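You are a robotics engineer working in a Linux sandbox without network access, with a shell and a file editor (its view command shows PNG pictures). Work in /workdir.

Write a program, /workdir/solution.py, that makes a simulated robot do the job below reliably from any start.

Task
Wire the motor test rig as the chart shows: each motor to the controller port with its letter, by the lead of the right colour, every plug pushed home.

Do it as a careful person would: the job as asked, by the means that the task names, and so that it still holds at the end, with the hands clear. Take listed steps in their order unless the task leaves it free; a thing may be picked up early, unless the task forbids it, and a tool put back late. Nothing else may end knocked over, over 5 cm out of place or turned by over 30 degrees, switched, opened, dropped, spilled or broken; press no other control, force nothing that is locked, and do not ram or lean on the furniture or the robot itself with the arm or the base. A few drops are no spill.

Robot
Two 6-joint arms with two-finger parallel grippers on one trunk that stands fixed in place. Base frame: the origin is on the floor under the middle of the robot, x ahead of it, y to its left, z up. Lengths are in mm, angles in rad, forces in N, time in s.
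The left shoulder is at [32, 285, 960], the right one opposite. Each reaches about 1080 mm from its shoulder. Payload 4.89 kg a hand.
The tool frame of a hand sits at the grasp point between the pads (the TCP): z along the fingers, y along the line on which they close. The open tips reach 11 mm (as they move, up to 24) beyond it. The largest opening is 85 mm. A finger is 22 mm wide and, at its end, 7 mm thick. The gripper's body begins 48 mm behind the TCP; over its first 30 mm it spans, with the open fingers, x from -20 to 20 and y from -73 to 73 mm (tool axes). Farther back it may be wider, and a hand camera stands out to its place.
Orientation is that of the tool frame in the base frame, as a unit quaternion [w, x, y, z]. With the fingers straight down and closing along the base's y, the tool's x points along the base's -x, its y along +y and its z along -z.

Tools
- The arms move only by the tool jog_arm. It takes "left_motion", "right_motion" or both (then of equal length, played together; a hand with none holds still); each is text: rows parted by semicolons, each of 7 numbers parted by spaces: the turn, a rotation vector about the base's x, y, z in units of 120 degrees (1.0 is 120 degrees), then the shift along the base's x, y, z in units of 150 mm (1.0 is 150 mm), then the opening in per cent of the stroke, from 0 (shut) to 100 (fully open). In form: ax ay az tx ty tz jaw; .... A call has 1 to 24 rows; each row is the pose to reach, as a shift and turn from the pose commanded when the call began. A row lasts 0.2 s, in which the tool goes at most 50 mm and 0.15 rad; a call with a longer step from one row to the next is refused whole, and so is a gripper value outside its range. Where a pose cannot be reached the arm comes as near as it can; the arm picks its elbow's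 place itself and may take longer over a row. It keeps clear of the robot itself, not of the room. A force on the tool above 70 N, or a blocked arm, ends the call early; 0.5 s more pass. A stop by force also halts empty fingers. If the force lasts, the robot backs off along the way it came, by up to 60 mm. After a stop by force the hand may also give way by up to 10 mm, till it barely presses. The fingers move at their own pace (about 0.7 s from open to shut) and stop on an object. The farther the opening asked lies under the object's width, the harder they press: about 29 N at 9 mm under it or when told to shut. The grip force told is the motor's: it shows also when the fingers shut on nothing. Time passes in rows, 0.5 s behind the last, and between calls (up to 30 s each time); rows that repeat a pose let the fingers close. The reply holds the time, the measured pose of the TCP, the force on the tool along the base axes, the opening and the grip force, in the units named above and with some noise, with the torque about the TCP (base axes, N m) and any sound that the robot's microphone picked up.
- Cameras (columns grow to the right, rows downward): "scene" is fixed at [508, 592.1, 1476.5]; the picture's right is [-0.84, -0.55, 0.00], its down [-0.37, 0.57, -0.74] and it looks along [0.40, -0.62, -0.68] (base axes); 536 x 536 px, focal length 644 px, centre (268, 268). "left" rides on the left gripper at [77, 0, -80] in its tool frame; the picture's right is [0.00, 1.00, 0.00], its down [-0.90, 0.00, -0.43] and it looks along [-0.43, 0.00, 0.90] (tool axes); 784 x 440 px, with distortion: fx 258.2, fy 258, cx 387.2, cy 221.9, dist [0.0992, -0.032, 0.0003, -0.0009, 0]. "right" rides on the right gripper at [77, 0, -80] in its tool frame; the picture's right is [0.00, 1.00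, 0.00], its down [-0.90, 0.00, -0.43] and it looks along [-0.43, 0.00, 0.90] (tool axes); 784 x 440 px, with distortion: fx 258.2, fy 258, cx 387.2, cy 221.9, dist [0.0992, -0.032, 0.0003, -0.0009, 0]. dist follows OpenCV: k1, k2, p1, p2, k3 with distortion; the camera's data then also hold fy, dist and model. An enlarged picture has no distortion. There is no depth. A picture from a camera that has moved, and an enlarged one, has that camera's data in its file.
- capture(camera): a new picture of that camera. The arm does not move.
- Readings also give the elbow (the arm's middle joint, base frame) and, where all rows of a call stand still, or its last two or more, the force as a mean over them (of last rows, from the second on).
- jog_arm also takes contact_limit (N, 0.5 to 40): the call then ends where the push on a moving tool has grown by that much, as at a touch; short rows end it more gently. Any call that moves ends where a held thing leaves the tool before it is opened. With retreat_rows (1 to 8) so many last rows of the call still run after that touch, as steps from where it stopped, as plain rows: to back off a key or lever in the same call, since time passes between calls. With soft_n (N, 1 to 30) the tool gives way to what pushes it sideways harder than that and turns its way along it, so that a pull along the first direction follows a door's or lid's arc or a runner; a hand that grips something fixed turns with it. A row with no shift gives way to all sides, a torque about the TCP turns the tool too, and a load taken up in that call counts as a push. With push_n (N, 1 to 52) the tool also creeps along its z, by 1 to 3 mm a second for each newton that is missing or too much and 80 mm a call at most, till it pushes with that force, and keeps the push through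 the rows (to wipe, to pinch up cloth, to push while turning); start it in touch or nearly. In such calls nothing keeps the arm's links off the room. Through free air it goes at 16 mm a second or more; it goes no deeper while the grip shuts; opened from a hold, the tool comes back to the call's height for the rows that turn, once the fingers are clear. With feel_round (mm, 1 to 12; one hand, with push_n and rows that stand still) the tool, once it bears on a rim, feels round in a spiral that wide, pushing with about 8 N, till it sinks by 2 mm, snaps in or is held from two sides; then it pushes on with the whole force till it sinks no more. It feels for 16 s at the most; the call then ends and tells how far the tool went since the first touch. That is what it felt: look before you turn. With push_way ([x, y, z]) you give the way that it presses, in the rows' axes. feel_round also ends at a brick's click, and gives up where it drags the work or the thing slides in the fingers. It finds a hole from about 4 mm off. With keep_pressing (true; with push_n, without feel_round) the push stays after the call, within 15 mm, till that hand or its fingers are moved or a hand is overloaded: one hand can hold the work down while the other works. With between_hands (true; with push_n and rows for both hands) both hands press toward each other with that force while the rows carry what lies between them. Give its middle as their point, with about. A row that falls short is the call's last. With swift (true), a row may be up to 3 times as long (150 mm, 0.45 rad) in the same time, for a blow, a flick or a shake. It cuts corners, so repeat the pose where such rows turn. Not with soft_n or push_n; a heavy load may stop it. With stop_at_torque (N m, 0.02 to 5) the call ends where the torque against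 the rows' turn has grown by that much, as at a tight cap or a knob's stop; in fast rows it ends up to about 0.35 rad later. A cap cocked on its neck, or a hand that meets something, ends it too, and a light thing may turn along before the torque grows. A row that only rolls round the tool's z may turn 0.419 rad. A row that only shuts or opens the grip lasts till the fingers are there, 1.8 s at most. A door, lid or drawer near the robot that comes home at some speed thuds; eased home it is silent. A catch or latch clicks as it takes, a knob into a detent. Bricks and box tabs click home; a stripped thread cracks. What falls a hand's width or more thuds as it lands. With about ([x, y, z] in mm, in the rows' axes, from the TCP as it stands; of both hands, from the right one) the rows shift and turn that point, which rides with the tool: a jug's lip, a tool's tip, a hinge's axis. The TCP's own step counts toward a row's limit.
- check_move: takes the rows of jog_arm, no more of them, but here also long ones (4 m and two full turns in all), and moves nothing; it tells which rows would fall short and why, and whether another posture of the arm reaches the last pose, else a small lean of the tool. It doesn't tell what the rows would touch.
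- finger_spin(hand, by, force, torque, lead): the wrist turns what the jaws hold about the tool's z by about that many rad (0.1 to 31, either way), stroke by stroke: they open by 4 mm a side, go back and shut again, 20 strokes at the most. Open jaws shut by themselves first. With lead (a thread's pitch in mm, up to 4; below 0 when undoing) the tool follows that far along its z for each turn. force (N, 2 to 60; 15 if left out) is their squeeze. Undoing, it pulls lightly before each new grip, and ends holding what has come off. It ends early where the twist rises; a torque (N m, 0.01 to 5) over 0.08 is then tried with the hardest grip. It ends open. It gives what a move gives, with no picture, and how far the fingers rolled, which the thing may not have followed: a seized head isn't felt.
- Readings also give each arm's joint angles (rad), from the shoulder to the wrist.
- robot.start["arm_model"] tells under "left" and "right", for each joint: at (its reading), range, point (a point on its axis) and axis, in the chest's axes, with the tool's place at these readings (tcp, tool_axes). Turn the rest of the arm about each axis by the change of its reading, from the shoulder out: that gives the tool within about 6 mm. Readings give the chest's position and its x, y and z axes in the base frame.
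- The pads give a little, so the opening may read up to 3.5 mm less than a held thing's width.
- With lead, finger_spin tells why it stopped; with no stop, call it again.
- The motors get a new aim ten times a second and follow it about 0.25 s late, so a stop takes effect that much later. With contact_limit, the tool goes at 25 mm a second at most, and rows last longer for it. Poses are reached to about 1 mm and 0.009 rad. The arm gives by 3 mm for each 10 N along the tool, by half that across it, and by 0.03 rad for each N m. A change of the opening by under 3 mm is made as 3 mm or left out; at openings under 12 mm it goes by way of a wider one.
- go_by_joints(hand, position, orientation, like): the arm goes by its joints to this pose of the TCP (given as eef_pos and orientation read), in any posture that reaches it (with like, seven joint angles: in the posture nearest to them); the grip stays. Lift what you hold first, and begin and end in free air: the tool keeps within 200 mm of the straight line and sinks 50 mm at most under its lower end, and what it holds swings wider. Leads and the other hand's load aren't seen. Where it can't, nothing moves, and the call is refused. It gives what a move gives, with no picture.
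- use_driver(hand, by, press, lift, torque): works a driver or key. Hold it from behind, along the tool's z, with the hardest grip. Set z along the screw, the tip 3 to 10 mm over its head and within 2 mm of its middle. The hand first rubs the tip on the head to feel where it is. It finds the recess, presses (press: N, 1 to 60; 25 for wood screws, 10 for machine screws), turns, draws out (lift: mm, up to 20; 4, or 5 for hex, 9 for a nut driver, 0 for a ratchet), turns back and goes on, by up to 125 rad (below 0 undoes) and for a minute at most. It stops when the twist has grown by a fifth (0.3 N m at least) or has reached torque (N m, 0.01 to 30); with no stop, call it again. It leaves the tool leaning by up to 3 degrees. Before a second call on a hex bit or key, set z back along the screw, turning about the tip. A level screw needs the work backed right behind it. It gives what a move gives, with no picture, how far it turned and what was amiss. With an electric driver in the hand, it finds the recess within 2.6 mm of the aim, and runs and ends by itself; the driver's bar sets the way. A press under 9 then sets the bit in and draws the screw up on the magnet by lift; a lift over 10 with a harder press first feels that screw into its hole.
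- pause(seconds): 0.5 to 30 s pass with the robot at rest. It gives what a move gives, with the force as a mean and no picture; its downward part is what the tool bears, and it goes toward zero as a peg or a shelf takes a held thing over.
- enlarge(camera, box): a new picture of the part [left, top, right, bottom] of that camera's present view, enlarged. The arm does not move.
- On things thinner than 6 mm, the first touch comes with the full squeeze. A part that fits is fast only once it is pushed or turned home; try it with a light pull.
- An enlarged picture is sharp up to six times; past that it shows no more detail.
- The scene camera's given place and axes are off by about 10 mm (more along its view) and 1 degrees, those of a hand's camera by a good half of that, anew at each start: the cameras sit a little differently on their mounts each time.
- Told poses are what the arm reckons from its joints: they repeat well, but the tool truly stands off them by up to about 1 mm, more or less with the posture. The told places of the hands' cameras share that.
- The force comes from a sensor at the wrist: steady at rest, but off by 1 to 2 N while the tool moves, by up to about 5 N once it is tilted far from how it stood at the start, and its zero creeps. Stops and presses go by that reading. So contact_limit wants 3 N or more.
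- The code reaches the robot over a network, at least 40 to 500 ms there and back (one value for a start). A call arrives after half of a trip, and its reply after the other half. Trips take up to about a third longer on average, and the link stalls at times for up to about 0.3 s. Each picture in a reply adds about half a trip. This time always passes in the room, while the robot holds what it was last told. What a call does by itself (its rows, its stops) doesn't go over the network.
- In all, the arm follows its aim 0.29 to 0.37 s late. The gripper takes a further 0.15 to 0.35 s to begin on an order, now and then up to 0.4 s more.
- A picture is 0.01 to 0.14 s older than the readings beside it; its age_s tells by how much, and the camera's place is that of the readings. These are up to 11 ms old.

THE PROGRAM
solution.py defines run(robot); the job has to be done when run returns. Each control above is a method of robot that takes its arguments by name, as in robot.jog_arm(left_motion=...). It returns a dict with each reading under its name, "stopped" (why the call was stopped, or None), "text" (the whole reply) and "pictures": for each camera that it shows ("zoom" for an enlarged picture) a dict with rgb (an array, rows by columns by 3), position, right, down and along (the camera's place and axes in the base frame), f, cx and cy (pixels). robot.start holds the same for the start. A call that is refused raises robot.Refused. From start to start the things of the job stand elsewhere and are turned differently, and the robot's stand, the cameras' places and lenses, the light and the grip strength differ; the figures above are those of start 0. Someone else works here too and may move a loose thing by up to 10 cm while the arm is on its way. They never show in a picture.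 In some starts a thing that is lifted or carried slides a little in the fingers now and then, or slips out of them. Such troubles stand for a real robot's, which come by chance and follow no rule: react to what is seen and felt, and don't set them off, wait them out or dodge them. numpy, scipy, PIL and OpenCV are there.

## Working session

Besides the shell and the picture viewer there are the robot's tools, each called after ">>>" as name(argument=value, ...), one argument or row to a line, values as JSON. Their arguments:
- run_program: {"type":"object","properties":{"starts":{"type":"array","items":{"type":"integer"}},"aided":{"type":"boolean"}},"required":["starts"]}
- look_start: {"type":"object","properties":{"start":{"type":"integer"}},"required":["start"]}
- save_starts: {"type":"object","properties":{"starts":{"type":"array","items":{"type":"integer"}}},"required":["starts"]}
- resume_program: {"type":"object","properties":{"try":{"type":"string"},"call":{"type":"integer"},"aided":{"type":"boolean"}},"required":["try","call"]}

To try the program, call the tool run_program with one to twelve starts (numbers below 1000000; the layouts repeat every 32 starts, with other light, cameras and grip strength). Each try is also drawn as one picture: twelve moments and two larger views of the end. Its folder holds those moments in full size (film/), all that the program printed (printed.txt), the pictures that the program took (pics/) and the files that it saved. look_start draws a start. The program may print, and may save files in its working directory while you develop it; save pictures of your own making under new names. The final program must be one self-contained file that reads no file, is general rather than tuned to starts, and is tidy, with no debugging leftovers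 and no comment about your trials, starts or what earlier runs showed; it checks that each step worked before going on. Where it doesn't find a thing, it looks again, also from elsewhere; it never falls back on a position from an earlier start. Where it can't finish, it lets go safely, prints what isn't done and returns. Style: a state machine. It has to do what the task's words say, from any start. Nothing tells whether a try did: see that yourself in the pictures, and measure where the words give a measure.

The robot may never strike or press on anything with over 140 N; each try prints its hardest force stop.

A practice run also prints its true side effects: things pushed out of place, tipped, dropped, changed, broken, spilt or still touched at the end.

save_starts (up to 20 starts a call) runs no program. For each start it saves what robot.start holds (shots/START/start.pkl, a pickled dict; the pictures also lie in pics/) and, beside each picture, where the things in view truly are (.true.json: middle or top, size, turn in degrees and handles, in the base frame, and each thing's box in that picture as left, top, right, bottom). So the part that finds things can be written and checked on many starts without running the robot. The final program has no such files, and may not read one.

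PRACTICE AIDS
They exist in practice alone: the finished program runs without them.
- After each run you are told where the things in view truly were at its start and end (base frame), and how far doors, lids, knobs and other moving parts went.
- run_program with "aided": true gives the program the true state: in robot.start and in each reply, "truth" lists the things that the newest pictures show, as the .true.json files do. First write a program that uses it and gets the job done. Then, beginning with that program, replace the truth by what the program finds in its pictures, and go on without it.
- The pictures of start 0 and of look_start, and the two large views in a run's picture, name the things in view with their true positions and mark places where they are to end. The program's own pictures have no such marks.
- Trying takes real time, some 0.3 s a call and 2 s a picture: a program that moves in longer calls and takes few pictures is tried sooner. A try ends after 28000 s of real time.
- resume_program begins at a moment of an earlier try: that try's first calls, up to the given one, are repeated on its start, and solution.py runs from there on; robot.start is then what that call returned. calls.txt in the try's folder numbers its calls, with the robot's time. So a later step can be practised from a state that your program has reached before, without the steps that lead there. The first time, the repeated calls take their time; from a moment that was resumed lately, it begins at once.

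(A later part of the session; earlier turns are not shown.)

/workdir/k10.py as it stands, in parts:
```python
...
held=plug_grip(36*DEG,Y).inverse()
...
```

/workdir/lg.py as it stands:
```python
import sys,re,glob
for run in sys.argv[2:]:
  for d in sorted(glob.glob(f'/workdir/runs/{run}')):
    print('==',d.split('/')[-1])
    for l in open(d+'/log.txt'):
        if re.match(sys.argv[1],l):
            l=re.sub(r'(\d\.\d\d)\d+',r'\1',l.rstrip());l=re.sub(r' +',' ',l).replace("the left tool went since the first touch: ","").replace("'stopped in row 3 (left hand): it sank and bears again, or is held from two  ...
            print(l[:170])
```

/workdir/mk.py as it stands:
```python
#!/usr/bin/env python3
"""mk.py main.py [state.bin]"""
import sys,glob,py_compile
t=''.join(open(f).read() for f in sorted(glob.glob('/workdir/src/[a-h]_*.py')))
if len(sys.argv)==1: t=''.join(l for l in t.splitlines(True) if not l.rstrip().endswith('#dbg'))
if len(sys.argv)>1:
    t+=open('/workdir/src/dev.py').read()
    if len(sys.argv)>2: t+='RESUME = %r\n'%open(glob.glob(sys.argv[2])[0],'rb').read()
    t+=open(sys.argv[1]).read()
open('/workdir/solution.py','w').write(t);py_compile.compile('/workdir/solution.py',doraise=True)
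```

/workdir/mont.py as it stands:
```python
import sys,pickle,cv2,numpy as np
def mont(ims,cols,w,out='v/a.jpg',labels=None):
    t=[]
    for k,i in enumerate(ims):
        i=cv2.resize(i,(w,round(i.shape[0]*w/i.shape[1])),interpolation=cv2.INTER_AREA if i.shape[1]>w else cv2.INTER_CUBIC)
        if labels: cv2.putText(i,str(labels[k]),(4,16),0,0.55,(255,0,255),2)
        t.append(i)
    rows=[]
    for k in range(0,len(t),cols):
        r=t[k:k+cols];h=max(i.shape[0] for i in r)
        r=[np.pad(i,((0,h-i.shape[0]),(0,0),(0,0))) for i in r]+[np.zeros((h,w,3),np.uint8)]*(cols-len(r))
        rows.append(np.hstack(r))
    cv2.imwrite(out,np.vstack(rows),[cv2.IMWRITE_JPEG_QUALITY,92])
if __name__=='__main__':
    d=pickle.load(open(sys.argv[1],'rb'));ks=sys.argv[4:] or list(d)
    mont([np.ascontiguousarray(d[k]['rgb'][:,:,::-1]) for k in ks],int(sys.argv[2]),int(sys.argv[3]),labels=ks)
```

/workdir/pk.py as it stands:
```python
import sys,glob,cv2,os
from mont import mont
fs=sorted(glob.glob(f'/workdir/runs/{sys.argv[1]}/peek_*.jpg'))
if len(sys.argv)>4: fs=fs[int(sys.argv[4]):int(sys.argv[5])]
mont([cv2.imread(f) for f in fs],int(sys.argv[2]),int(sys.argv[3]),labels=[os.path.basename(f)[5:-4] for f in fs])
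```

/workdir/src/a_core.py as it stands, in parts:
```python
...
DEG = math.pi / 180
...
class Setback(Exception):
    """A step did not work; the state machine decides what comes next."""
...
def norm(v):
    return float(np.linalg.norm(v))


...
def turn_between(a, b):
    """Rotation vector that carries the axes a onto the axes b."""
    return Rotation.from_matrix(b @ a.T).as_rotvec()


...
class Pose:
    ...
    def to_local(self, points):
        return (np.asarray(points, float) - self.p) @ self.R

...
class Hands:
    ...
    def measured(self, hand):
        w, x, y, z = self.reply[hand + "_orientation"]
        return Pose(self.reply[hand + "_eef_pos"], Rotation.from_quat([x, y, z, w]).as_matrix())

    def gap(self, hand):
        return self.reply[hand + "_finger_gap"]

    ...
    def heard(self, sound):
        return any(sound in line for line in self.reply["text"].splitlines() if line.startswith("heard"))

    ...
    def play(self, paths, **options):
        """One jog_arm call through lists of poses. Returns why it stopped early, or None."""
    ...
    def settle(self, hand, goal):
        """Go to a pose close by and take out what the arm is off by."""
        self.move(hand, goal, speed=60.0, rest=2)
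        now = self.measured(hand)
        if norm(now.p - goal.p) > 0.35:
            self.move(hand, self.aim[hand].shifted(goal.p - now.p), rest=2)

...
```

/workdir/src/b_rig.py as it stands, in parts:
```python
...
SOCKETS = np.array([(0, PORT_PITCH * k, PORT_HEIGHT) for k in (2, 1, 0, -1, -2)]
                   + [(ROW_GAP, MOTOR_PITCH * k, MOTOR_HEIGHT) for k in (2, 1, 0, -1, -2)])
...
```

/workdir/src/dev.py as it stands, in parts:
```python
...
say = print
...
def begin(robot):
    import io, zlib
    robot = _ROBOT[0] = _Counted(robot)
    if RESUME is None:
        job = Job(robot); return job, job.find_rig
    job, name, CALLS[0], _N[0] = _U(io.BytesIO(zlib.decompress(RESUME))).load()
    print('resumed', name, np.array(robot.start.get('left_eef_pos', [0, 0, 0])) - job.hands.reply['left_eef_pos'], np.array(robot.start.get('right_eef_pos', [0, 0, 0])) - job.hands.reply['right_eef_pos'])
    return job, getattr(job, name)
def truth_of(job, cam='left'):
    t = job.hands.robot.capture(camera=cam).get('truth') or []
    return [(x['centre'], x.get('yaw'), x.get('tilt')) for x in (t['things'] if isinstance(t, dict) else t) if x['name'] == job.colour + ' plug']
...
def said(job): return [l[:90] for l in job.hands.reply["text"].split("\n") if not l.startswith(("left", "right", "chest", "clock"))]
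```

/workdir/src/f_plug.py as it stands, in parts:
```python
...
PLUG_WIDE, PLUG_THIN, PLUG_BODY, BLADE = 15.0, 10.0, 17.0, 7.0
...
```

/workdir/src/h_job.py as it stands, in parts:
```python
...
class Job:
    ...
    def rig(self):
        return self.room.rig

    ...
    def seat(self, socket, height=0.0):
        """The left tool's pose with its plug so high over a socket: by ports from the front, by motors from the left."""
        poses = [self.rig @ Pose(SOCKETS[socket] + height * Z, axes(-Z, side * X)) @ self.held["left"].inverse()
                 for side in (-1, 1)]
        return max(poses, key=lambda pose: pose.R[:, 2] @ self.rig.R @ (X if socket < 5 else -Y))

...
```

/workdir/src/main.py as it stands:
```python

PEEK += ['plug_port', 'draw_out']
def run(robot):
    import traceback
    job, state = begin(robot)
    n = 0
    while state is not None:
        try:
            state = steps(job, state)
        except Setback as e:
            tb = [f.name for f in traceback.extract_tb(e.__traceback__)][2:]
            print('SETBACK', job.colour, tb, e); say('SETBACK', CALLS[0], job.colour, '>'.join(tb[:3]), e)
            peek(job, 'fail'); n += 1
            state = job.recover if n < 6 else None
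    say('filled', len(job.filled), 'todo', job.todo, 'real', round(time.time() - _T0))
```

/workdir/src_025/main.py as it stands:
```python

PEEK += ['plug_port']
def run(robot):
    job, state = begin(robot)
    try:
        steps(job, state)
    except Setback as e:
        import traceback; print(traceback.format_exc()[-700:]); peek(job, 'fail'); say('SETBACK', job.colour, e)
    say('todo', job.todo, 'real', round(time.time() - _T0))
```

```bash
cd /workdir && ls runs | tr '\n' ' '; echo; grep -n "push_home" runs/028_start18/moves.txt | head -12 | cut -c1-420; echo; grep -n "push_home" runs/028_start3/moves.txt | head -14 | cut -c1-420; echo;  grep -n "push_home" runs/028_start4/moves.txt | head -7 | cut -c1-420
```

```text
003_start0 004_start0 005_start0 006_start0 007_start13 007_start2 007_start7 008_start13 008_start2 008_start20 008_start7 009_start13 009_start2 010_start13 010_start2 011_start13 012_start13 013_start13 014_start13 015_start13 016_start13 017_start13 018_start13 019_start13 020_start13 021_start13 022_start13 023_start13 024_start13 024_start2 024_start20 024_start5 025_start18 025_start19 025_start27 025_start29 025_start4 025_start6 026_start0 026_start1 026_start14 026_start15 026_start5 026_start8 027_start10 027_start11 027_start12 027_start15 027_start20 027_start28 027_start3 027_start7 027_start8 027_start9 028_start0 028_start10 028_start18 028_start19 028_start20 028_start27 028_start28 028_start3 028_start4 028_start5 028_start8 028_start9 
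97:#139 316.2 rt893 go<move<settle<push_home left 4 [832.6 167.7 855.4] [832.5 168.1 855.2] F [-0.4 -0.1  0.6] gap 14.8   
98:#140 317.8 rt895 go<move<settle<push_home left 3 [832.7 167.3 855.6] [832.4 168.1 855.3] F [-0.4  0.2  0.8] gap 14.8   
99:#141 327.9 rt920 push_home<plug_motor<steps<run left 3 [832.7 167.3 855.6] [832.  166.9 846.4] F [0. 0. 2.] gap 14.8 {'push_n': 18, 'push_way': [0, 0, -1], 'feel_round': 5} stopped in row 3 (left hand): it sank and bears again, or is held from two sides; the commanded pose is now the measured one ['the left tool went since the first touch: [-0.6, -1.3, -5.1]', 'heard: snap', 'stopped in row 3 (left hand): it sank 
116:#162 372.6 rt1002 go<move<settle<push_home left 3 [786.7 322.1 830.3] [787.2 322.2 829.6] F [ 2.5 -1.4  1. ] gap 10.0   
117:#163 374.2 rt1005 go<move<settle<push_home left 3 [786.1 322.  831. ] [787.5 322.1 830.4] F [ 2.3 -1.7  0.5] gap 10.0   
118:#164 387.9 rt1037 push_home<plug_port<steps<run left 3 [786.1 322.  831. ] [783.3 323.5 822.3] F [ 2.1 -2.2  1.7] gap 10.0 {'push_n': 18, 'push_way': [0, 0, -1], 'feel_round': 5} stopped in row 3 (left hand): it sank and bears again, or is held from two sides; the commanded pose is now the measured one ['the left tool went since the first touch: [-4.1, 1.4, -4.0]', 'stopped in row 3 (left hand): it sank and bears
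119:#165 405.5 rt1093 push_home<plug_port<steps<run left 3 [783.3 323.5 822.3] [783.2 323.4 822. ] F [0.8 3.1 9.5] gap 10.0 {'push_n': 30, 'push_way': [0, 0, -1], 'feel_round': 2}  ['the left tool went since the first touch: [0.1, 0.0, -0.2]']
120:#166 422.9 rt1155 push_home<plug_port<steps<run left 3 [783.2 323.4 822. ] [780.1 323.7 817.5] F [ 3.9 -2.  25.2] gap 10.0 {'push_n': 42, 'push_way': [0, 0, -1], 'feel_round': 2}  ['the left tool went since the first touch: [-3.0, 0.3, -4.5]']
121:#167 433.6 rt1186 push_home<plug_port<steps<run left 3 [780.1 323.7 817.5] [778.7 323.6 809.3] F [ 0.1 -3.9  3.8] gap 10.0 {'push_n': 52, 'push_way': [0, 0, -1], 'feel_round': 2} stopped in row 3 (left hand): it sank and bears again, or is held from two sides; the commanded pose is now the measured one ['the left tool went since the first touch: [-1.5, -0.3, -8.2]', 'stopped in row 3 (left hand): it sank and bear
126:#176 446.6 rt1211 go<move<settle<push_home left 3 [786.9 321.7 830.3] [787.7 321.9 829. ] F [ 2.6 -2.1  1.2] gap 10.0   
127:#177 448.2 rt1214 go<move<settle<push_home left 3 [786.1 321.6 831.6] [786.5 321.2 830.5] F [ 2.5 -2.1  1.1] gap 10.0   
128:#178 456.6 rt1230 push_home<plug_port<steps<run left 3 [786.1 321.6 831.6] [787.3 322.9 817.5] F [ 2.2 -3.1  2.6] gap 10.0 {'push_n': 18, 'push_way': [0, 0, -1], 'feel_round': 5} stopped in row 3 (left hand): it sank and bears again, or is held from two sides; the commanded pose is now the measured one ['the left tool went since the first touch: [0.3, 0.9, -0.7]', 'stopped in row 3 (left hand): it sank and bears 

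127:#189 422.7 rt1166 go<move<settle<push_home left 4 [842.2  81.8 855. ] [842.9  81.9 855.5] F [1.  1.2 0.4] gap 14.7   
128:#190 424.3 rt1169 go<move<settle<push_home left 3 [841.5  81.7 854.4] [842.   81.5 854.4] F [ 1.1  0.6 -0.7] gap 14.7   
129:#191 432.5 rt1192 push_home<plug_motor<steps<run left 3 [841.5  81.7 854.4] [843.4  83.2 845.4] F [2.  0.7 1.1] gap 14.7 {'push_n': 18, 'push_way': [0, 0, -1], 'feel_round': 5} stopped in row 3 (left hand): it sank and bears again, or is held from two sides; the commanded pose is now the measured one ['the left tool went since the first touch: [1.3, 1.0, -5.2]', 'heard: snap', 'stopped in row 3 (left hand): it sa
146:#212 476.4 rt1292 go<move<settle<push_home left 3 [761.2 220.2 831.3] [761.5 220.6 830.9] F [-0.4 -0.3 -0.4] gap 9.9   
147:#213 478.0 rt1296 go<move<settle<push_home left 3 [760.9 219.7 831.7] [761.7 219.8 831.7] F [-0.5  0.1 -0.6] gap 9.9   
148:#214 490.3 rt1325 push_home<plug_port<steps<run left 3 [760.9 219.7 831.7] [758.6 221.6 825.1] F [-0.3 -0.1  0.8] gap 9.9 {'push_n': 18, 'push_way': [0, 0, -1], 'feel_round': 5} stopped in row 3 (left hand): it sank and bears again, or is held from two sides; the commanded pose is now the measured one ['the left tool went since the first touch: [-3.1, 1.4, -2.5]', 'stopped in row 3 (left hand): it sank and bears 
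149:#215 507.9 rt1385 push_home<plug_port<steps<run left 3 [758.6 221.6 825.1] [758.7 221.5 824.5] F [-5.8  2.8  5.5] gap 9.9 {'push_n': 30, 'push_way': [0, 0, -1], 'feel_round': 2}  ['the left tool went since the first touch: [0.2, 0.1, -0.6]']
150:#216 523.2 rt1445 push_home<plug_port<steps<run left 3 [758.7 221.5 824.5] [756.3 221.2 813.5] F [-3.3 -1.7  0.9] gap 9.9 {'push_n': 42, 'push_way': [0, 0, -1], 'feel_round': 2} stopped in row 3 (left hand): it sank and bears again, or is held from two sides; the commanded pose is now the measured one ['the left tool went since the first touch: [-2.4, -0.3, -11.2]', 'stopped in row 3 (left hand): it sank and bear
151:#217 538.3 rt1488 push_home<plug_port<steps<run left 3 [756.3 221.2 813.5] [755.7 220.9 812.2] F [-2.8 -0.6  1. ] gap 9.9 {'push_n': 52, 'push_way': [0, 0, -1], 'feel_round': 2} stopped in row 3 (left hand): it sank and bears again, or is held from two sides; the commanded pose is now the measured one ['the left tool went since the first touch: [-0.6, -0.5, -1.1]', 'stopped in row 3 (left hand): it sank and bears
158:#229 555.6 rt1554 go<move<settle<push_home left 3 [714.3 247.  831.3] [713.  247.7 832.9] F [-7.6  0.  -6.5] gap 10.9   
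159:#230 557.2 rt1558 go<move<settle<push_home left 3 [715.6 246.3 829.7] [712.9 247.4 831.3] F [-7.6  1.1 -6.4] gap 10.9   
160:#231 561.4 rt1571 push_home<plug_port<steps<run left 3 [715.6 246.3 829.7] [704.3 249.  816.6] F [  0.9   2.2 -10.5] gap 10.2 {'push_n': 18, 'push_way': [0, 0, -1], 'feel_round': 5} stopped in row 3 (left hand): it sank and bears again, or is held from two sides; the commanded pose is now the measured one ['the left tool went since the first touch: [-8.7, 1.4, -14.6]', 'stopped in row 3 (left hand): it sank and b
161:#232 579.0 rt1629 push_home<plug_port<steps<run left 3 [704.3 249.  816.6] [704.  248.3 817.5] F [-1.4 -2.9 -6. ] gap 9.9 {'push_n': 30, 'push_way': [0, 0, -1], 'feel_round': 2}  ['the left tool went since the first touch: [-0.1, -0.4, 0.7]']
162:#233 596.2 rt1690 push_home<plug_port<steps<run left 3 [704.  248.3 817.5] [704.4 246.2 830.7] F [-0.6  0.5 -1.7] gap 9.9 {'push_n': 42, 'push_way': [0, 0, -1], 'feel_round': 2}  ['the left tool went since the first touch: [0.4, -1.9, 13.4]']

49:#67 137.8 rt366 go<move<settle<push_home left 4 [821.8 184.1 855. ] [821.7 183.8 854.8] F [ 0.5 -1.7  0.3] gap 15.2   
50:#68 139.4 rt371 go<move<settle<push_home left 3 [821.9 184.5 855.2] [821.6 183.9 854.9] F [ 0.6 -2.2 -0.2] gap 14.8   
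51:#69 151.0 rt419 push_home<plug_motor<steps<run left 3 [821.9 184.5 855.2] [820.3 188.2 849. ] F [ 0.3 -3.1  0.9] gap 14.8 {'push_n': 18, 'push_way': [0, 0, -1], 'feel_round': 5} stopped in row 3 (left hand): it sank and bears again, or is held from two sides; the commanded pose is now the measured one ['the left tool went since the first touch: [-1.3, 4.1, -3.6]', 'stopped in row 3 (left hand): it sank and bears a
52:#70 157.5 rt440 push_home<plug_motor<steps<run left 3 [820.3 188.2 849. ] [819.  189.1 847.7] F [ 1.3 -2.5  0. ] gap 14.8 {'push_n': 30, 'push_way': [0, 0, -1], 'feel_round': 2} stopped in row 3 (left hand): it sank and bears again, or is held from two sides; the commanded pose is now the measured one ['the left tool went since the first touch: [-1.3, 0.7, -1.2]', 'stopped in row 3 (left hand): it sank and bears a
53:#71 164.2 rt463 push_home<plug_motor<steps<run left 3 [819.  189.1 847.7] [818.3 190.5 846.9] F [-2.  -3.   3.2] gap 14.8 {'push_n': 42, 'push_way': [0, 0, -1], 'feel_round': 2} stopped in row 3 (left hand): it sank and bears again, or is held from two sides; the commanded pose is now the measured one ['the left tool went since the first touch: [-0.9, 1.4, -1.0]', 'stopped in row 3 (left hand): it sank and bears a
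54:#72 170.7 rt484 push_home<plug_motor<steps<run left 3 [818.3 190.5 846.9] [817.5 190.9 845.8] F [-2.2 -4.3  2.9] gap 15.2 {'push_n': 52, 'push_way': [0, 0, -1], 'feel_round': 2} stopped in row 3 (left hand): it sank and bears again, or is held from two sides; the commanded pose is now the measured one ['the left tool went since the first touch: [-0.6, 0.3, -1.1]', 'stopped in row 3 (left hand): it sank and bears a
73:#98 221.2 rt642 go<move<settle<push_home left 4 [812.1 178.5 855. ] [812.2 176.9 860. ] F [ 0.6 -2.6  0.2] gap 14.8   
```

```bash
cd /workdir && python3 lg.py 'pushed|^gap' '02[0-7]_*' | cut -c1-150 | head -150
```

```text
== 020_start13Traceback (most recent call last):
  File "/workdir/lg.py", line 5, in <module>
    for l in open(d+'/log.txt'):
             ~~~~^^^^^^^^^^^^^^
FileNotFoundError: [Errno 2] No such file or directory: '/workdir/runs/020_start13/log.txt'
```

```bash
cd /workdir && for d in runs/02[1-5]_*; do f=$d/log.txt; [ -f $f ] || f=$d/printed.txt; echo "== $d"; grep -hE "push|snap" $f | cut -c1-170 | head -14; done 2>/dev/null | head -120; grep -n "def push_home" -A16 src_025/h_job.py
```

```text
== runs/021_start13
== runs/022_start13
pushed [ 0.53 -0.11  0.08] [-2.8  0.   5.1] ['the left tool went since the first touch: [0.6, 0.2, -5.9]', 'heard: snap', 'stopped in row 3 (left hand): it sank and bears
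pushed [-1.62 -0.29  2.2 ] [-0.2 -0.3  3.3] ['the left tool went since the first touch: [-3.8, -1.1, -6.0]', 'stopped in row 3 (left hand): it sank and bears again, or is
    self.push_home(port)
  File "solution.py", line 1402, in push_home
    raise Setback("the plug did not snap home")
<run_path>.Setback: the plug did not snap home
== runs/023_start13
48 [-0.02  0.31 -1.25] [-0.1  0.7 40.3] [-0.09, -0.3, 0.0] ['heard: snap']
== runs/024_start13
pushed [0.5  0.54 0.43] [-2.1  1.   4.2] ['the left tool went since the first touch: [-0.4, 1.2, -6.1]', 'heard: snap', 'stopped in row 3 (left hand): it sank and bears a
pushed [ 0.28  0.24 -0.27] [-2.3 -0.7  4.5] ['the left tool went since the first touch: [0.7, 0.3, -5.9]', 'heard: snap', 'stopped in row 3 (left hand): it sank and bears
pushed [0.48 0.79 0.32] [-2.  -0.5  5.4] ['the left tool went since the first touch: [-0.5, 1.8, -6.1]', 'heard: snap', 'stopped in row 3 (left hand): it sank and bears a
pushed [-0.14  0.49  0.99] [-3.2  0.1  3.3] ['the left tool went since the first touch: [-1.3, 0.0, -5.9]', 'heard: snap', 'stopped in row 3 (left hand): it sank and bear
pushed [ 0.25  1.03 -0.12] [-2.8 -0.2  4.2] ['the left tool went since the first touch: [-0.5, 0.5, -6.3]', 'heard: snap', 'stopped in row 3 (left hand): it sank and bear
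pushed [-0.07  0.34  0.32] [-2.7 -0.4  3.8] ['the left tool went since the first touch: [-1.6, 0.0, -6.6]', 'heard: snap', 'stopped in row 3 (left hand): it sank and bear
== runs/024_start2
pushed [ 1.04 -1.24 -3.77] [-1.2 -0.1  3.4] ['the left tool went since the first touch: [1.1, 0.3, -8.7]', 'heard: snap', 'stopped in row 3 (left hand): it sank and bears
pushed [ 2.42 -0.4  -4.32] [-1.  -1.3  3.2] ['the left tool went since the first touch: [-1.4, -0.5, -11.1]', 'heard: snap', 'stopped in row 3 (left hand): it sank and be
pushed [ 0.97  0.53 -2.63] [-2.4 -1.6  2.6] ['the left tool went since the first touch: [1.0, 1.0, -9.1]', 'heard: snap', 'stopped in row 3 (left hand): it sank and bears
pushed [ 4.17 -0.63 -4.41] [-1.6 -1.9  3.2] ['the left tool went since the first touch: [1.0, -0.6, -11.0]', 'heard: snap', 'stopped in row 3 (left hand): it sank and bea
pushed [ 1.11 -0.44 -3.67] [-3.1 -2.6  3.6] ['the left tool went since the first touch: [0.8, 0.5, -9.0]', 'heard: snap', 'stopped in row 3 (left hand): it sank and bears
pushed [ 1.35 -0.02 -1.33] [ 3.1  0.5 -0.8] ['the left tool went since the first touch: [-0.6, -1.1, -6.8]', 'heard: snap', 'stopped in row 3 (left hand): it sank and bea
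== runs/024_start20
pushed [ 0.77  1.15 -3.92] [-3.5 -1.   3.5] ['the left tool went since the first touch: [0.3, 2.6, -9.0]', 'heard: snap', 'stopped in row 3 (left hand): it sank and bears
pushed [ 0.96  0.06 -6.09] [-1.7 -3.1  4.4] ['the left tool went since the first touch: [-2.1, -0.7, -13.5]', 'heard: snap', 'stopped in row 3 (left hand): it sank and be
== runs/024_start5
pushed [-0.71  0.3  -1.26] [-5.9  0.5  5.5] ['the left tool went since the first touch: [-0.5, 1.1, -9.1]', 'heard: snap', 'stopped in row 3 (left hand): it sank and bear
pushed [ 1.38  0.21 -3.5 ] [-0.1 -3.7  2.7] ['the left tool went since the first touch: [-2.5, 0.6, -12.3]', 'heard: snap', 'stopped in row 3 (left hand): it sank and bea
pushed [-2.08  0.94 -2.79] [-5.3  0.   4.7] ['the left tool went since the first touch: [-2.0, 2.4, -11.4]', 'heard: snap', 'stopped in row 3 (left hand): it sank and bea
pushed [ 1.02 -0.32 -4.44] [-4.1 -1.6  7.9] ['the left tool went since the first touch: [-3.0, 0.6, -13.5]', 'heard: snap', 'stopped in row 3 (left hand): it sank and bea
== runs/025_start18
pushed [-0.05  0.05  0.81] [-3.2 -0.9  3.5] ['the left tool went since the first touch: [-0.2, 0.3, -6.2]', 'heard: snap', 'stopped in row 3 (left hand): it sank and bear
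pushed [ 0.07 -0.02 -0.16] [ 0.6 -2.3  3.3] ['the left tool went since the first touch: [-1.7, 1.5, -6.6]', 'heard: snap', 'stopped in row 3 (left hand): it sank and bear
pushed [ 0.34 -0.49 -2.19] [-4.4 -0.1  3.6] ['the left tool went since the first touch: [0.9, 2.2, -10.4]', 'heard: snap', 'stopped in row 3 (left hand): it sank and bear
pushed [ 0.42 -0.08  3.22] [-4.7 -2.1  8.2] ['the left tool went since the first touch: [0.5, -1.4, -2.6]']
pushed [ 2.67  0.13 -5.37] [-0.8 -1.7  4.5] ['the left tool went since the first touch: [-2.9, 1.1, -11.1]', 'heard: snap', 'stopped in row 3 (left hand): it sank and bea
pushed [-0.14 -0.56 -0.41] [-4.3 -2.9  5.6] ['the left tool went since the first touch: [-0.2, 0.5, -5.8]', 'heard: snap', 'stopped in row 3 (left hand): it sank and bear
pushed [-0.65  0.03  0.03] [-0.1 -3.4  3.5] ['the left tool went since the first touch: [-1.9, 1.5, -6.1]', 'heard: snap', 'stopped in row 3 (left hand): it sank and bear
== runs/025_start19
pushed [ 0.37 -0.3  -2.92] [-3.6  0.8  4.6] ['the left tool went since the first touch: [0.4, 0.9, -9.0]', 'heard: snap', 'stopped in row 3 (left hand): it sank and bears
pushed [-0.19 -0.55  3.16] [-3.6 16.4  9.8] ['the left tool went since the first touch: [-1.9, -1.6, -2.3]']
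pushed [ 0.52 -0.4  -4.92] [-5.2  1.3  4.9] ['the left tool went since the first touch: [-3.2, 2.1, -9.8]', 'heard: snap', 'stopped in row 3 (left hand): it sank and bear
== runs/025_start27
== runs/025_start29
pushed [0.21 0.85 0.59] [-7.3 -3.9  3.6] ['the left tool went since the first touch: [-0.3, 1.2, -5.5]', 'heard: snap', 'stopped in row 3 (left hand): it sank and bears a
pushed [-0.22  0.02  2.25] [11.9 -5.1  9.5] ['the left tool went since the first touch: [-1.7, -1.4, -3.9]']
pushed [0.34 0.06 0.37] [-1.8  0.3  6. ] ['the left tool went since the first touch: [0.7, 0.2, -2.1]', 'heard: snap', 'stopped in row 3 (left hand): it sank and bears ag
pushed [ 0.51 -0.4   0.76] [-5.9 -4.8  3.9] ['the left tool went since the first touch: [-0.4, 0.9, -5.8]', 'heard: snap', 'stopped in row 3 (left hand): it sank and bear
pushed [-0.4   0.17  1.04] [-2.4  1.8  7. ] ['the left tool went since the first touch: [-2.8, 0.6, -6.4]', 'heard: snap', 'stopped in row 3 (left hand): it sank and bear
pushed [ 0.23 -0.48 -0.91] [-4.9 -4.3  4.2] ['the left tool went since the first touch: [-0.9, 0.3, -5.6]', 'heard: snap', 'stopped in row 3 (left hand): it sank and bear
pushed [-0.32  0.16  0.13] [-2.7  2.   7.9] ['the left tool went since the first touch: [-1.6, -0.4, -6.4]', 'heard: snap', 'stopped in row 3 (left hand): it sank and bea
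== runs/025_start4
pushed [ 0.87 -0.13  0.98] [-3.7 -3.6  2.7] ['the left tool went since the first touch: [1.5, 1.3, -5.5]', 'heard: snap', 'stopped in row 3 (left hand): it sank and bears
pushed [-0.97 -0.14  0.27] [-3.9 -2.8  2.3] ['the left tool went since the first touch: [-1.3, -0.1, -5.9]', 'heard: snap', 'stopped in row 3 (left hand): it sank and bea
== runs/025_start6
pushed [0.7  0.12 0.67] [-1.7 -0.4  4.9] ['the left tool went since the first touch: [1.7, 1.0, -5.7]', 'heard: snap', 'stopped in row 3 (left hand): it sank and bears ag
pushed [-0.3   0.27 -0.5 ] [-1.5 -1.3  6.6] ['the left tool went since the first touch: [-1.3, 0.3, -5.8]', 'heard: snap', 'stopped in row 3 (left hand): it sank and bear
pushed [0.64 0.31 1.24] [-1.3 -0.2  5. ] ['the left tool went since the first touch: [-0.1, 0.7, -5.6]', 'heard: snap', 'stopped in row 3 (left hand): it sank and bears a
pushed [-0.05  0.03  0.  ] [-1.9 -1.8  6.7] ['the left tool went since the first touch: [-2.8, 1.2, -6.4]', 'heard: snap', 'stopped in row 3 (left hand): it sank and bear
pushed [0.9  0.38 0.59] [-1.2 -1.5  5.2] ['the left tool went since the first touch: [1.0, 0.4, -6.1]', 'heard: snap', 'stopped in row 3 (left hand): it sank and bears ag
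pushed [-0.26 -0.3   0.34] [-1.6 -2.2  5. ] ['the left tool went since the first touch: [-1.9, -0.9, -5.7]', 'heard: snap', 'stopped in row 3 (left hand): it sank and bea
pushed [0.45 0.92 0.61] [-2.6 -0.6  5.6] ['the left tool went since the first touch: [0.7, 0.6, -6.1]', 'heard: snap', 'stopped in row 3 (left hand): it sank and bears ag
pushed [-0.07  0.14  0.9 ] [-1.5 -0.9  7. ] ['the left tool went since the first touch: [-1.8, 0.3, -6.6]', 'heard: snap', 'stopped in row 3 (left hand): it sank and bear
pushed [ 0.63 -0.35  0.49] [-3.3 -0.2  4.6] ['the left tool went since the first touch: [1.3, 1.4, -6.2]', 'heard: snap', 'stopped in row 3 (left hand): it sank and bears
pushed [ 0.02 -0.18 -0.03] [-2.2 -1.3  5.2] ['the left tool went since the first touch: [-1.4, -0.9, -5.9]', 'heard: snap', 'stopped in row 3 (left hand): it sank and bea
314:    def push_home(self, socket):
315-        hands = self.hands
316-        self.check_held("left")
317-        hands.settle("left", self.seat(socket, BLADE + 3))
318-        print("before", hands.force("left"))
319-        for force, spiral in ((42, 5), (52, 2)):
320-            hands.play({"left": [hands.aim["left"]] * 3}, push_n=force, push_way=[0, 0, -1], feel_round=spiral)
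321-            off = self.rig.to_local((hands.measured("left") @ self.held["left"]).p) - SOCKETS[socket]
322-            print("pushed", off, hands.force("left"), said(self))
323-            if "snap" in hands.reply["text"]:
324-                self.filled.append(socket)
325-                return
326-        raise Setback("the plug did not snap home")
327-
328-    def let_go(self, socket, width, way):
329-        hands = self.hands
330-        hands.jaws("left", width + 11)
```

```bash
cd /workdir && ls runs/028_start4 | tr '\n' ' '; echo; sed -n 1,60p runs/028_start4/log.txt | cut -c1-200; tail -3 runs/028_start4/calls.txt | cut -c1-300; ls runs/028_start18 runs/028_start3 | grep -E "state.*plug_(port|motor)"; python3 pk.py 028_start4 3 520 0 3
```

```text
calls.txt film film.png log.txt moves.txt peek_074_fail.jpg peek_077_fail.jpg peek_104_fail.jpg peek_174_fail.jpg peek_201_fail.jpg peek_266_fail.jpg pics printed.txt solution.py state_000_find_rig.bin state_002_measure_rig.bin state_018_study_chart.bin state_020_clear_rig.bin state_025_choose_lead.bin state_027_pick_cord.bin state_034_lift_lead.bin state_035_unhook.bin state_039_take_first.bin state_049_let_hang.bin state_053_pinch_second.bin state_063_plug_motor.bin state_074_recover.bin state_077_recover.bin state_082_let_hang.bin state_083_pinch_second.bin state_094_plug_motor.bin state_104_recover.bin state_113_find_rig.bin state_115_measure_rig.bin state_131_clear_rig.bin state_136_choose_lead.bin state_140_pick_cord.bin state_147_lift_lead.bin state_149_unhook.bin state_174_recover.bin state_175_lift_lead.bin state_176_unhook.bin state_201_recover.bin state_208_find_rig.bin state_210_measure_rig.bin state_226_clear_rig.bin state_231_choose_lead.bin state_233_pick_cord.bin state_240_lift_lead.bin state_241_unhook.bin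 v001.pkl v002.pkl v003.pkl v004.pkl v005.pkl v006.pkl v007.pkl v008.pkl v009.pkl v010.pkl v011.pkl v012.pkl v013.pkl v014.pkl v015.pkl v016.pkl v017.pkl v018.pkl v019.pkl v020.pkl v021.pkl v022.pkl v023.pkl v024.pkl v025.pkl v026.pkl v027.pkl v028.pkl v029.pkl v030.pkl v031.pkl v032.pkl v033.pkl v034.pkl v035.pkl v036.pkl v037.pkl v038.pkl v039.pkl v040.pkl v041.pkl v042.pkl v043.pkl v044.pkl v045.pkl v046.pkl v047.pkl v048.pkl v049.pkl v050.pkl v051.pkl v052.pkl v053.pkl v054.pkl v055.pkl v056.pkl v057.pkl v058.pkl v059.pkl v060.pkl v061.pkl v062.pkl v063.pkl v064.pkl v065.pkl v066.pkl v067.pkl v068.pkl v069.pkl v070.pkl v071.pkl v072.pkl v073.pkl v074.pkl v075.pkl 
-- find_rig None call 0 pic 1 t 0.0
-- measure_rig None call 2 pic 2 t 2.0
-- study_chart None call 18 pic 9 t 35.9
-- clear_rig None call 20 pic 10 t 39.2
-- choose_lead None call 25 pic 12 t 50.3
lead 268 False
-- pick_cord green call 27 pic 13 t 53.6
touch 2.0861699088736714 lean 0.0 [   4.42 -292.87    2.  ]
-- lift_lead green call 34 pic 14 t 66.3
-- unhook green call 35 pic 14 t 70.1
  aloft yellow 354 7 0 0
  aloft red 354 1 0 0
  aloft white 354 1398 6 436
  aloft blue 354 2 0 0
-- take_first green call 39 pic 16 t 77.6
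plug fit 1.4975110184730507 (array([0.78, 0.86]), array([-0.01,  0.02,  0.08,  0.  ]))
plug p=[ 17.79  -7.73 -45.22] tilt=10.9 nose=[-0.08 -0.17 -0.98] wide_az=-106.1
close fit [0.75 0.86 0.89] [-0.43  0.31  0.6 ] [ 0.12  0.29 -0.17]
gap 15.2
-- let_hang green call 49 pic 19 t 95.8
-- pinch_second green call 53 pic 19 t 105.4
plug fit 1.6234264193630539 (array([0.87, 0.87]), array([-0.03,  0.06, -0.05, -0.06]))
plug p=[ 0.52 -9.73  4.34] tilt=11.0 nose=[ 0.19 -0.   -0.98] wide_az=-23.2
close fit [0.87 0.87 0.71] [ 0.34  0.16 -0.35] [ 0.2  -0.1   0.79]
gap 14.8
-- plug_motor green call 63 pic 22 t 128.8
rig [-0.06 -0.23  0.  ] 0.0 [9]
pushed 18 [-0.34  3.62  4.09] ['the left tool went since the first touch: [-1.3, 4.1, -3.6]']
pushed 30 [-0.45  3.8   3.01] ['the left tool went since the first touch: [-1.3, 0.7, -1.2]']
pushed 42 [-0.3   3.7   2.66] ['the left tool went since the first touch: [-0.9, 1.4, -1.0]']
pushed 52 [-0.37  3.29  1.9 ] ['the left tool went since the first touch: [-0.6, 0.3, -1.1]']
SETBACK green ['plug_motor', 'push_home'] the green plug did not snap home
-- recover green call 74 pic 23 t 170.7
SETBACK green ['recover', 'move', 'go', 'check_arrival'] the left arm did not get where it should
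-- recover green call 77 pic 23 t 174.8
-- let_hang green call 82 pic 23 t 185.9
-- pinch_second green call 83 pic 23 t 190.1
plug fit 1.5980141098459635 (array([0.84, 0.87]), array([-0.03,  0.19, -0.16, -0.15]))
plug p=[ 2.54 -9.95  7.51] tilt=11.6 nose=[ 0.2   0.04 -0.98] wide_az=-20.1
close fit [0.84 0.85 0.67] [ 0.43  0.25 -0.53] [0.11 0.1  0.27]
gap 14.8
-- plug_motor green call 94 pic 26 t 212.1
rig [-2.18 -1.2   0.  ] -4.0 [9]
pushed 18 [ 2.6   1.03 -5.15] ['the left tool went since the first touch: [2.0, 1.8, -5.0]']
pushed 30 [ 1.91  0.72 -5.21] []
pushed 42 [ 1.27  1.97 -5.3 ] []
pushed 52 [ 1.6   3.21 -5.41] []
SETBACK green ['plug_motor', 'push_home'] the green plug did not snap home
-- recover green call 104 pic 27 t 280.6
lay [ 205.07 -344.65  294.23] [ -27.66 -277.4    39.23] 40.347603
-- find_rig green call 113 pic 27 t 309.4
-- measure_rig green call 115 pic 28 t 311.8
-- clear_rig green call 131 pic 35 t 346.7
-- choose_lead green call 136 pic 37 t 357.8
lead 254 False
-- pick_cord green call 140 pic 39 t 364.0
touch 0.9796931817984387 lean 0.0 [ -53.72 -291.95    2.  ]
-- lift_lead green call 147 pic 40 t 377.2
-- unhook green call 149 pic 40 t 384.6
  aloft yellow 301 3 0 0
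264 652.8 s jog_arm
265 656.0 s jog_arm
266 656.3 s enlarge
state_135_plug_motor.bin
state_157_plug_port.bin
state_171_plug_port.bin
state_184_plug_port.bin
state_197_plug_port.bin
state_210_plug_port.bin
state_223_plug_port.bin
state_185_plug_motor.bin
state_207_plug_port.bin
state_220_plug_port.bin
state_237_plug_port.bin
```

View /workdir/v/a.jpg

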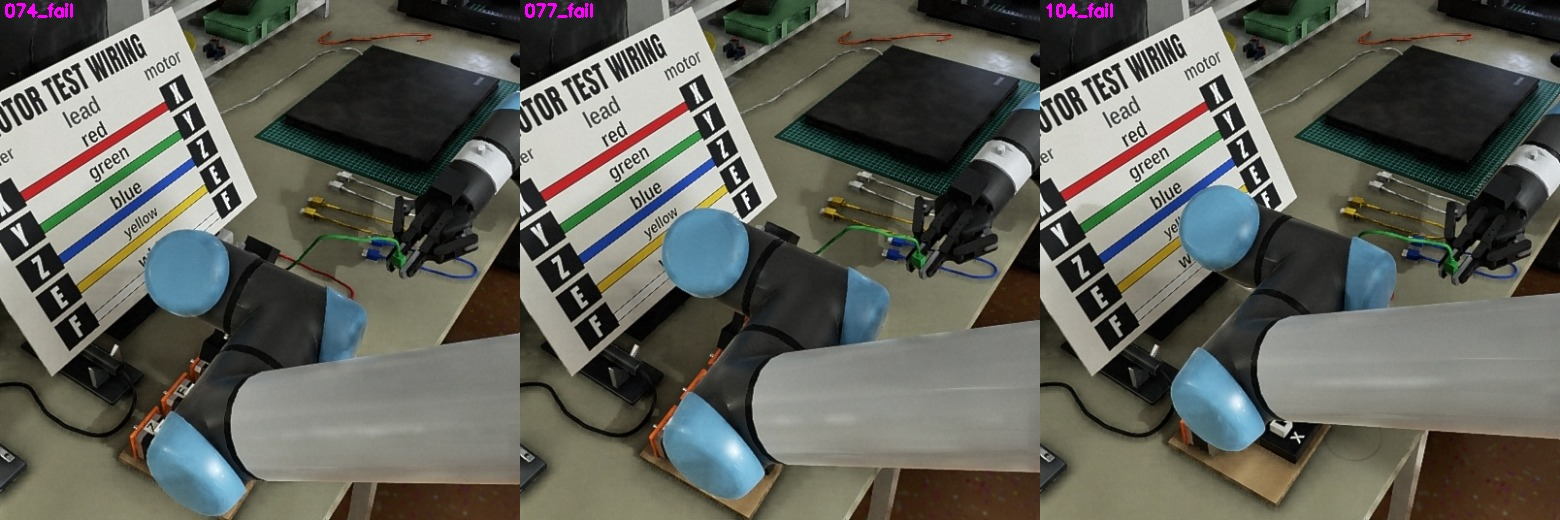

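```bash
cd /workdir && sed -n '55,60p;73,80p' runs/028_start4/moves.txt | cut -c1-330; echo; sed -n '122,126p' runs/028_start18/moves.txt | cut -c1-250; echo;  sed -n '152,158p' runs/028_start3/moves.txt | cut -c1-250; cat src/probe5.py
```

```text
#76 174.8 rt493 go<move<recover<steps left 4 [817.5 190.9 870.8] [817.8 192.9 865.1] F [  0.4   3.  -12.6] gap 14.8   
#79 178.5 rt505 go<move<recover<steps left 4 [817.8 192.7 890.1] [817.9 191.8 890.1] F [  0.2   0.5 -12.3] gap 14.8   
#80 180.6 rt512 jaws<release<recover<steps right 3 [696.6  44.9 852.6] [696.8  45.1 852.3] F [-2.   0.6  0.2] gap 35.7   
#81 182.6 rt517 go<move<release<recover right 5 [684.9 -18.8 879.2] [685.4 -19.2 879.2] F [-2.2  0.8 -0.1] gap 35.7   
#82 185.9 rt525 go<move<travel<recover right 12 [ 555.  -300.  1038.6] [ 555.2 -300.1 1038.9] F [-1.2  0.8 -0.4] gap 35.7   
#83 190.1 rt539 go<move<travel<let_hang left 16 [ 788.5   24.3 1196.9] [ 788.6   23.  1201.4] F [ 0.7 -3.  -1.3] gap 15.2   
#98 221.2 rt642 go<move<settle<push_home left 4 [812.1 178.5 855. ] [812.2 176.9 860. ] F [ 0.6 -2.6  0.2] gap 14.8   
#99 222.8 rt647 go<move<settle<push_home left 3 [812.  180.1 850. ] [812.5 178.2 854.7] F [ 1.3 -1.9  0. ] gap 14.8   
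#100 228.7 rt665 push_home<plug_motor<steps<run left 3 [812.  180.1 850. ] [814.4 179.9 839.8] F [ 0.3 -1.4  1.8] gap 14.8 {'push_n': 18, 'push_way': [0, 0, -1], 'feel_round': 5} stopped in row 3 (left hand): it sank and bears again, or is held from two sides; the commanded pose is now the measured one ['the left tool went since
#101 246.3 rt726 push_home<plug_motor<steps<run left 3 [814.4 179.9 839.8] [813.7 179.8 839.7] F [ 3.8 -3.5  7.6] gap 14.8 {'push_n': 30, 'push_way': [0, 0, -1], 'feel_round': 2}  ['the left tool went since the first touch: [-1.1, -0.4, -0.1]']
#102 263.4 rt770 push_home<plug_motor<steps<run left 3 [813.7 179.8 839.7] [812.8 181.1 839.6] F [ 2.1 -4.6  5.8] gap 14.8 {'push_n': 42, 'push_way': [0, 0, -1], 'feel_round': 2}  ['the left tool went since the first touch: [-0.8, 1.2, 0.0]']
#103 280.6 rt815 push_home<plug_motor<steps<run left 3 [812.8 181.1 839.6] [813.5 182.3 839.5] F [-2.8 -2.8  7.6] gap 14.8 {'push_n': 52, 'push_way': [0, 0, -1], 'feel_round': 2}  ['the left tool went since the first touch: [0.8, 1.1, 0.0]']
#106 284.5 rt822 jaws<release<recover<steps right 3 [677.9  47.7 853.6] [677.7  47.7 853.8] F [-2.3  0.4  0.3] gap 34.6   ['heard: thud']
#107 287.3 rt825 go<move<release<recover right 5 [666.8 -16.3 879.7] [666.6 -16.5 879.6] F [-2.4  0.7  0.1] gap 35.0   

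#171 437.6 rt1194 go<move<recover<steps left 3 [778.7 323.6 829.3] [779.5 323.8 828.2] F [ 3.4 -2.8  1.2] gap 10.0   
#172 440.4 rt1199 go<move<plug_port<steps left 9 [724.5 314.3 880.3] [724.9 313.8 879.9] F [ 1.4 -1.7  0.5] gap 10.0   
#174 443.1 rt1205 go<move<plug_port<steps left 5 [762.2 325.9 838.3] [762.7 326.2 837.2] F [ 2.5 -2.1  0.8] gap 10.0   
#175 445.0 rt1209 go<move<plug_port<steps left 5 [786.9 321.7 835.3] [787.6 321.6 834.7] F [ 2.  -1.8  0.7] gap 10.0   
#176 446.6 rt1211 go<move<settle<push_home left 3 [786.9 321.7 830.3] [787.7 321.9 829. ] F [ 2.6 -2.1  1.2] gap 10.0   

#220 541.9 rt1499 go<move<recover<steps left 3 [755.7 221.  832.3] [756.9 221.5 826.9] F [  1.3  -1.9 -11. ] gap 9.9   
#221 544.5 rt1511 go<move<plug_port<steps left 8 [702.9 197.3 881.3] [704.9 197.9 875.7] F [ 1.1  0.4 -9. ] gap 10.2   
#223 546.7 rt1519 go<move<check_rig<plug_port left 3 [677.9 222.3 896.3] [679.  223.3 894.9] F [  0.3   0.3 -15.3] gap 10.2   
#225 549.0 rt1529 go<move<check_rig<plug_port left 3 [677.9 182.3 896.3] [678.5 182.7 894.8] F [  0.6   1.1 -14.5] gap 10.2   
#227 552.0 rt1541 go<move<plug_port<steps left 7 [689.4 245.5 839.3] [687.5 244.5 841.2] F [-5.7 -4.8 -6.2] gap 10.9   
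#228 554.0 rt1549 go<move<plug_port<steps left 5 [714.3 247.  836.3] [713.3 247.6 837.8] F [-7.4  0.2 -7.9] gap 10.9   
#229 555.6 rt1554 go<move<settle<push_home left 3 [714.3 247.  831.3] [713.  247.7 832.9] F [-7.6  0.  -6.5] gap 10.9   

def run(robot):
    job, state = begin(robot)
    hands, room = job.hands, job.room
    port, motor = job.wiring[job.colour]
    high = job.seat(motor, 120)
    place = job.rig.to_world([-70, SOCKETS[port, 1] - 80, MOTOR_HEIGHT + 125])
    goal = Pose(place - high.R @ job.held.p, high.R)
    start = hands.aim["left"]
    mid = job.rig.to_world([-40, -100, 150])
    room.look_from("right", mid, 70 * DEG, 50 * DEG, 420, 520, 0)
    for k in range(1, 6):
        hands.move("left", start.toward(goal, k / 5), speed=60.0, rest=2)
        print(k, hands.force("left"), hands.gap("left"), [l for l in hands.reply['text'].split('\n') if 'heard' in l])
        hands.look("right", mid, 520)
```

```bash
cd /workdir && cat > src/probe9.py <<'EOF'

def run(robot):
    job, state = begin(robot)
    hands = job.hands
    def push_home(socket):
        hands.settle("left", job.seat(socket, BLADE + 3))
        R0 = hands.measured("left").R
        def show(tag):
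            m = hands.measured("left")
            say(tag, 'off', job.rig.to_local((m @ job.held["left"]).p) - SOCKETS[socket], 'rot', turn_between(R0, m.R) @ job.rig.R / DEG, 'tcp', job.rig.to_local(m.p) - SOCKETS[socket], 'F', hands.force("left") @ job.rig.R, 'gap', hands.gap("left"), 't', hands.reply['clock'], [s[-40:] for s in said(job)])
        def truth():
            say('   truth', [(job.rig.to_local(c) - SOCKETS[socket], y, t) for c, y, t in truth_of(job) if norm(job.rig.to_local(c) - SOCKETS[socket]) < 40])
        show('start'); truth()
        for force in (8, 16, 24, 32, 40, 50):
            hands.play({"left": [hands.aim["left"]] * 3}, push_n=force, push_way=[0, 0, -1])
            show(force); snap = hands.heard("snap"); truth(); show('  after')
            if snap: break
        raise Setback('end')
    job.push_home = push_home
    try: state()
    except Setback as e: say(e)
EOF
./mk.py src/probe9.py runs/028_start18/state_157_plug_port.bin
```

```text
(no output)
```

>>> resume_program(
  try="028_start18",
  call=157,
  aided=true,
)

```text
start 18: the program ran to its end; ended at 381 s after 13 calls; force stops 0; side effects: mr green lead in is still touched; picture: runs/029_start18/film.png
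truly, at the start (base frame, mm): red lead middle [712.0, 39.0, 752.0]; red plug middle [794.0, 82.0, 755.0], turned 16.0 degrees; red plug middle [804.0, 50.0, 755.0], turned 0.0 degrees; green lead middle [877.0, -35.0, 752.0]; green plug middle [966.0, -7.0, 755.0], turned 0.0 degrees; green plug middle [970.0, -40.0, 755.0], turned 13.0 degrees; blue lead middle [920.0, -142.0, 752.0]; blue plug middle [995.0, -112.0, 755.0], turned 65.0 degrees; blue plug middle [1015.0, -140.0, 755.0], turned 29.0 degrees; yellow lead middle [771.0, -168.0, 752.0]; yellow plug middle [864.0, -165.0, 755.0], turned 13.0 degrees; yellow plug middle [859.0, -198.0, 755.0], turned -9.0 degrees; white lead middle [840.0, -223.0, 752.0]; white plug middle [934.0, -220.0, 755.0], turned -11.0 degrees; white plug middle [928.0, -253.0, 755.0], turned -9.0 degrees; motor test rig middle [826.0, 279.0, 783.0], turned -100.0 degrees
truly, at the end (base frame, mm): red lead middle [712.0, 39.0, 752.0]; red plug middle [794.0, 82.0, 755.0], turned 16.0 degrees; red plug middle [804.0, 50.0, 755.0], turned 0.0 degrees; green lead middle [782.0, 234.0, 876.0]; green plug middle [831.0, 162.0, 822.0], turned 80.0 degrees; green plug middle [796.0, 320.0, 798.0], turned 80.0 degrees; blue lead middle [920.0, -142.0, 752.0]; blue plug middle [995.0, -112.0, 755.0], turned -28.0 degrees; blue plug middle [1015.0, -140.0, 755.0], turned 29.0 degrees; yellow lead middle [771.0, -168.0, 752.0]; yellow plug middle [864.0, -165.0, 755.0], turned 13.0 degrees; yellow plug middle [859.0, -198.0, 755.0], turned -9.0 degrees; white lead middle [840.0, -223.0, 752.0]; white plug middle [934.0, -220.0, 755.0], turned -11.0 degrees; white plug middle [928.0, -253.0, 755.0], turned -9.0 degrees; motor test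 rig middle [826.0, 279.0, 783.0], turned -100.0 degrees
start off [-0.04 -0.42  9.47] rot [0. 0. 0.] tcp [-10.18  -0.53  37.01] F [ 3.19 -1.49  0.6 ] gap 10.0 t 374.3 []
   truth [(array([ 0.37, -1.18, 15.21]), 80.0, 3)]
8 off [-0.16  0.34  5.72] rot [-0.19 -0.27 -0.09] tcp [-10.43   0.34  33.21] F [ 2.52 -1.1   6.1 ] gap 10.0 t 376.4 []
   truth [(array([ 0.2 , -0.2 , 11.21]), 80.0, 3)]
  after off [-0.16  0.34  5.72] rot [-0.19 -0.27 -0.09] tcp [-10.43   0.34  33.21] F [ 2.52 -1.1   6.1 ] gap 10.0 t 376.4 []
16 off [0.02 0.21 5.01] rot [-0.04 -0.77 -0.05] tcp [-10.5    0.13  32.41] F [ 1.22 -1.82 15.4 ] gap 10.0 t 378.6 []
   truth [(array([ 0.2 , -0.2 , 10.21]), 80.0, 4)]
  after off [0.02 0.21 5.01] rot [-0.04 -0.77 -0.05] tcp [-10.5    0.13  32.41] F [ 1.22 -1.82 15.4 ] gap 10.0 t 378.6 []
24 off [-0.64  0.04  0.59] rot [-0.16 -0.63 -0.09] tcp [-11.09   0.03  28.01] F [ 0.97 -1.56 14.9 ] gap 10.0 t 380.7 ['heard: snap']
   truth [(array([-0.78, -0.36,  5.21]), 80.0, 4)]
  after off [-0.64  0.04  0.59] rot [-0.16 -0.63 -0.09] tcp [-11.09   0.03  28.01] F [ 0.97 -1.56 14.9 ] gap 10.0 t 380.7 ['heard: snap']
end
```

```bash
cd /workdir && cat mk.py
```

```text
#!/usr/bin/env python3
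"""mk.py main.py [state.bin]"""
import sys,glob,py_compile
t=''.join(open(f).read() for f in sorted(glob.glob('/workdir/src/[a-h]_*.py')))
if len(sys.argv)==1: t=''.join(l for l in t.splitlines(True) if not l.rstrip().endswith('#dbg'))
if len(sys.argv)>1:
    t+=open('/workdir/src/dev.py').read()
    if len(sys.argv)>2: t+='RESUME = %r\n'%open(glob.glob(sys.argv[2])[0],'rb').read()
    t+=open(sys.argv[1]).read()
open('/workdir/solution.py','w').write(t);py_compile.compile('/workdir/solution.py',doraise=True)
```

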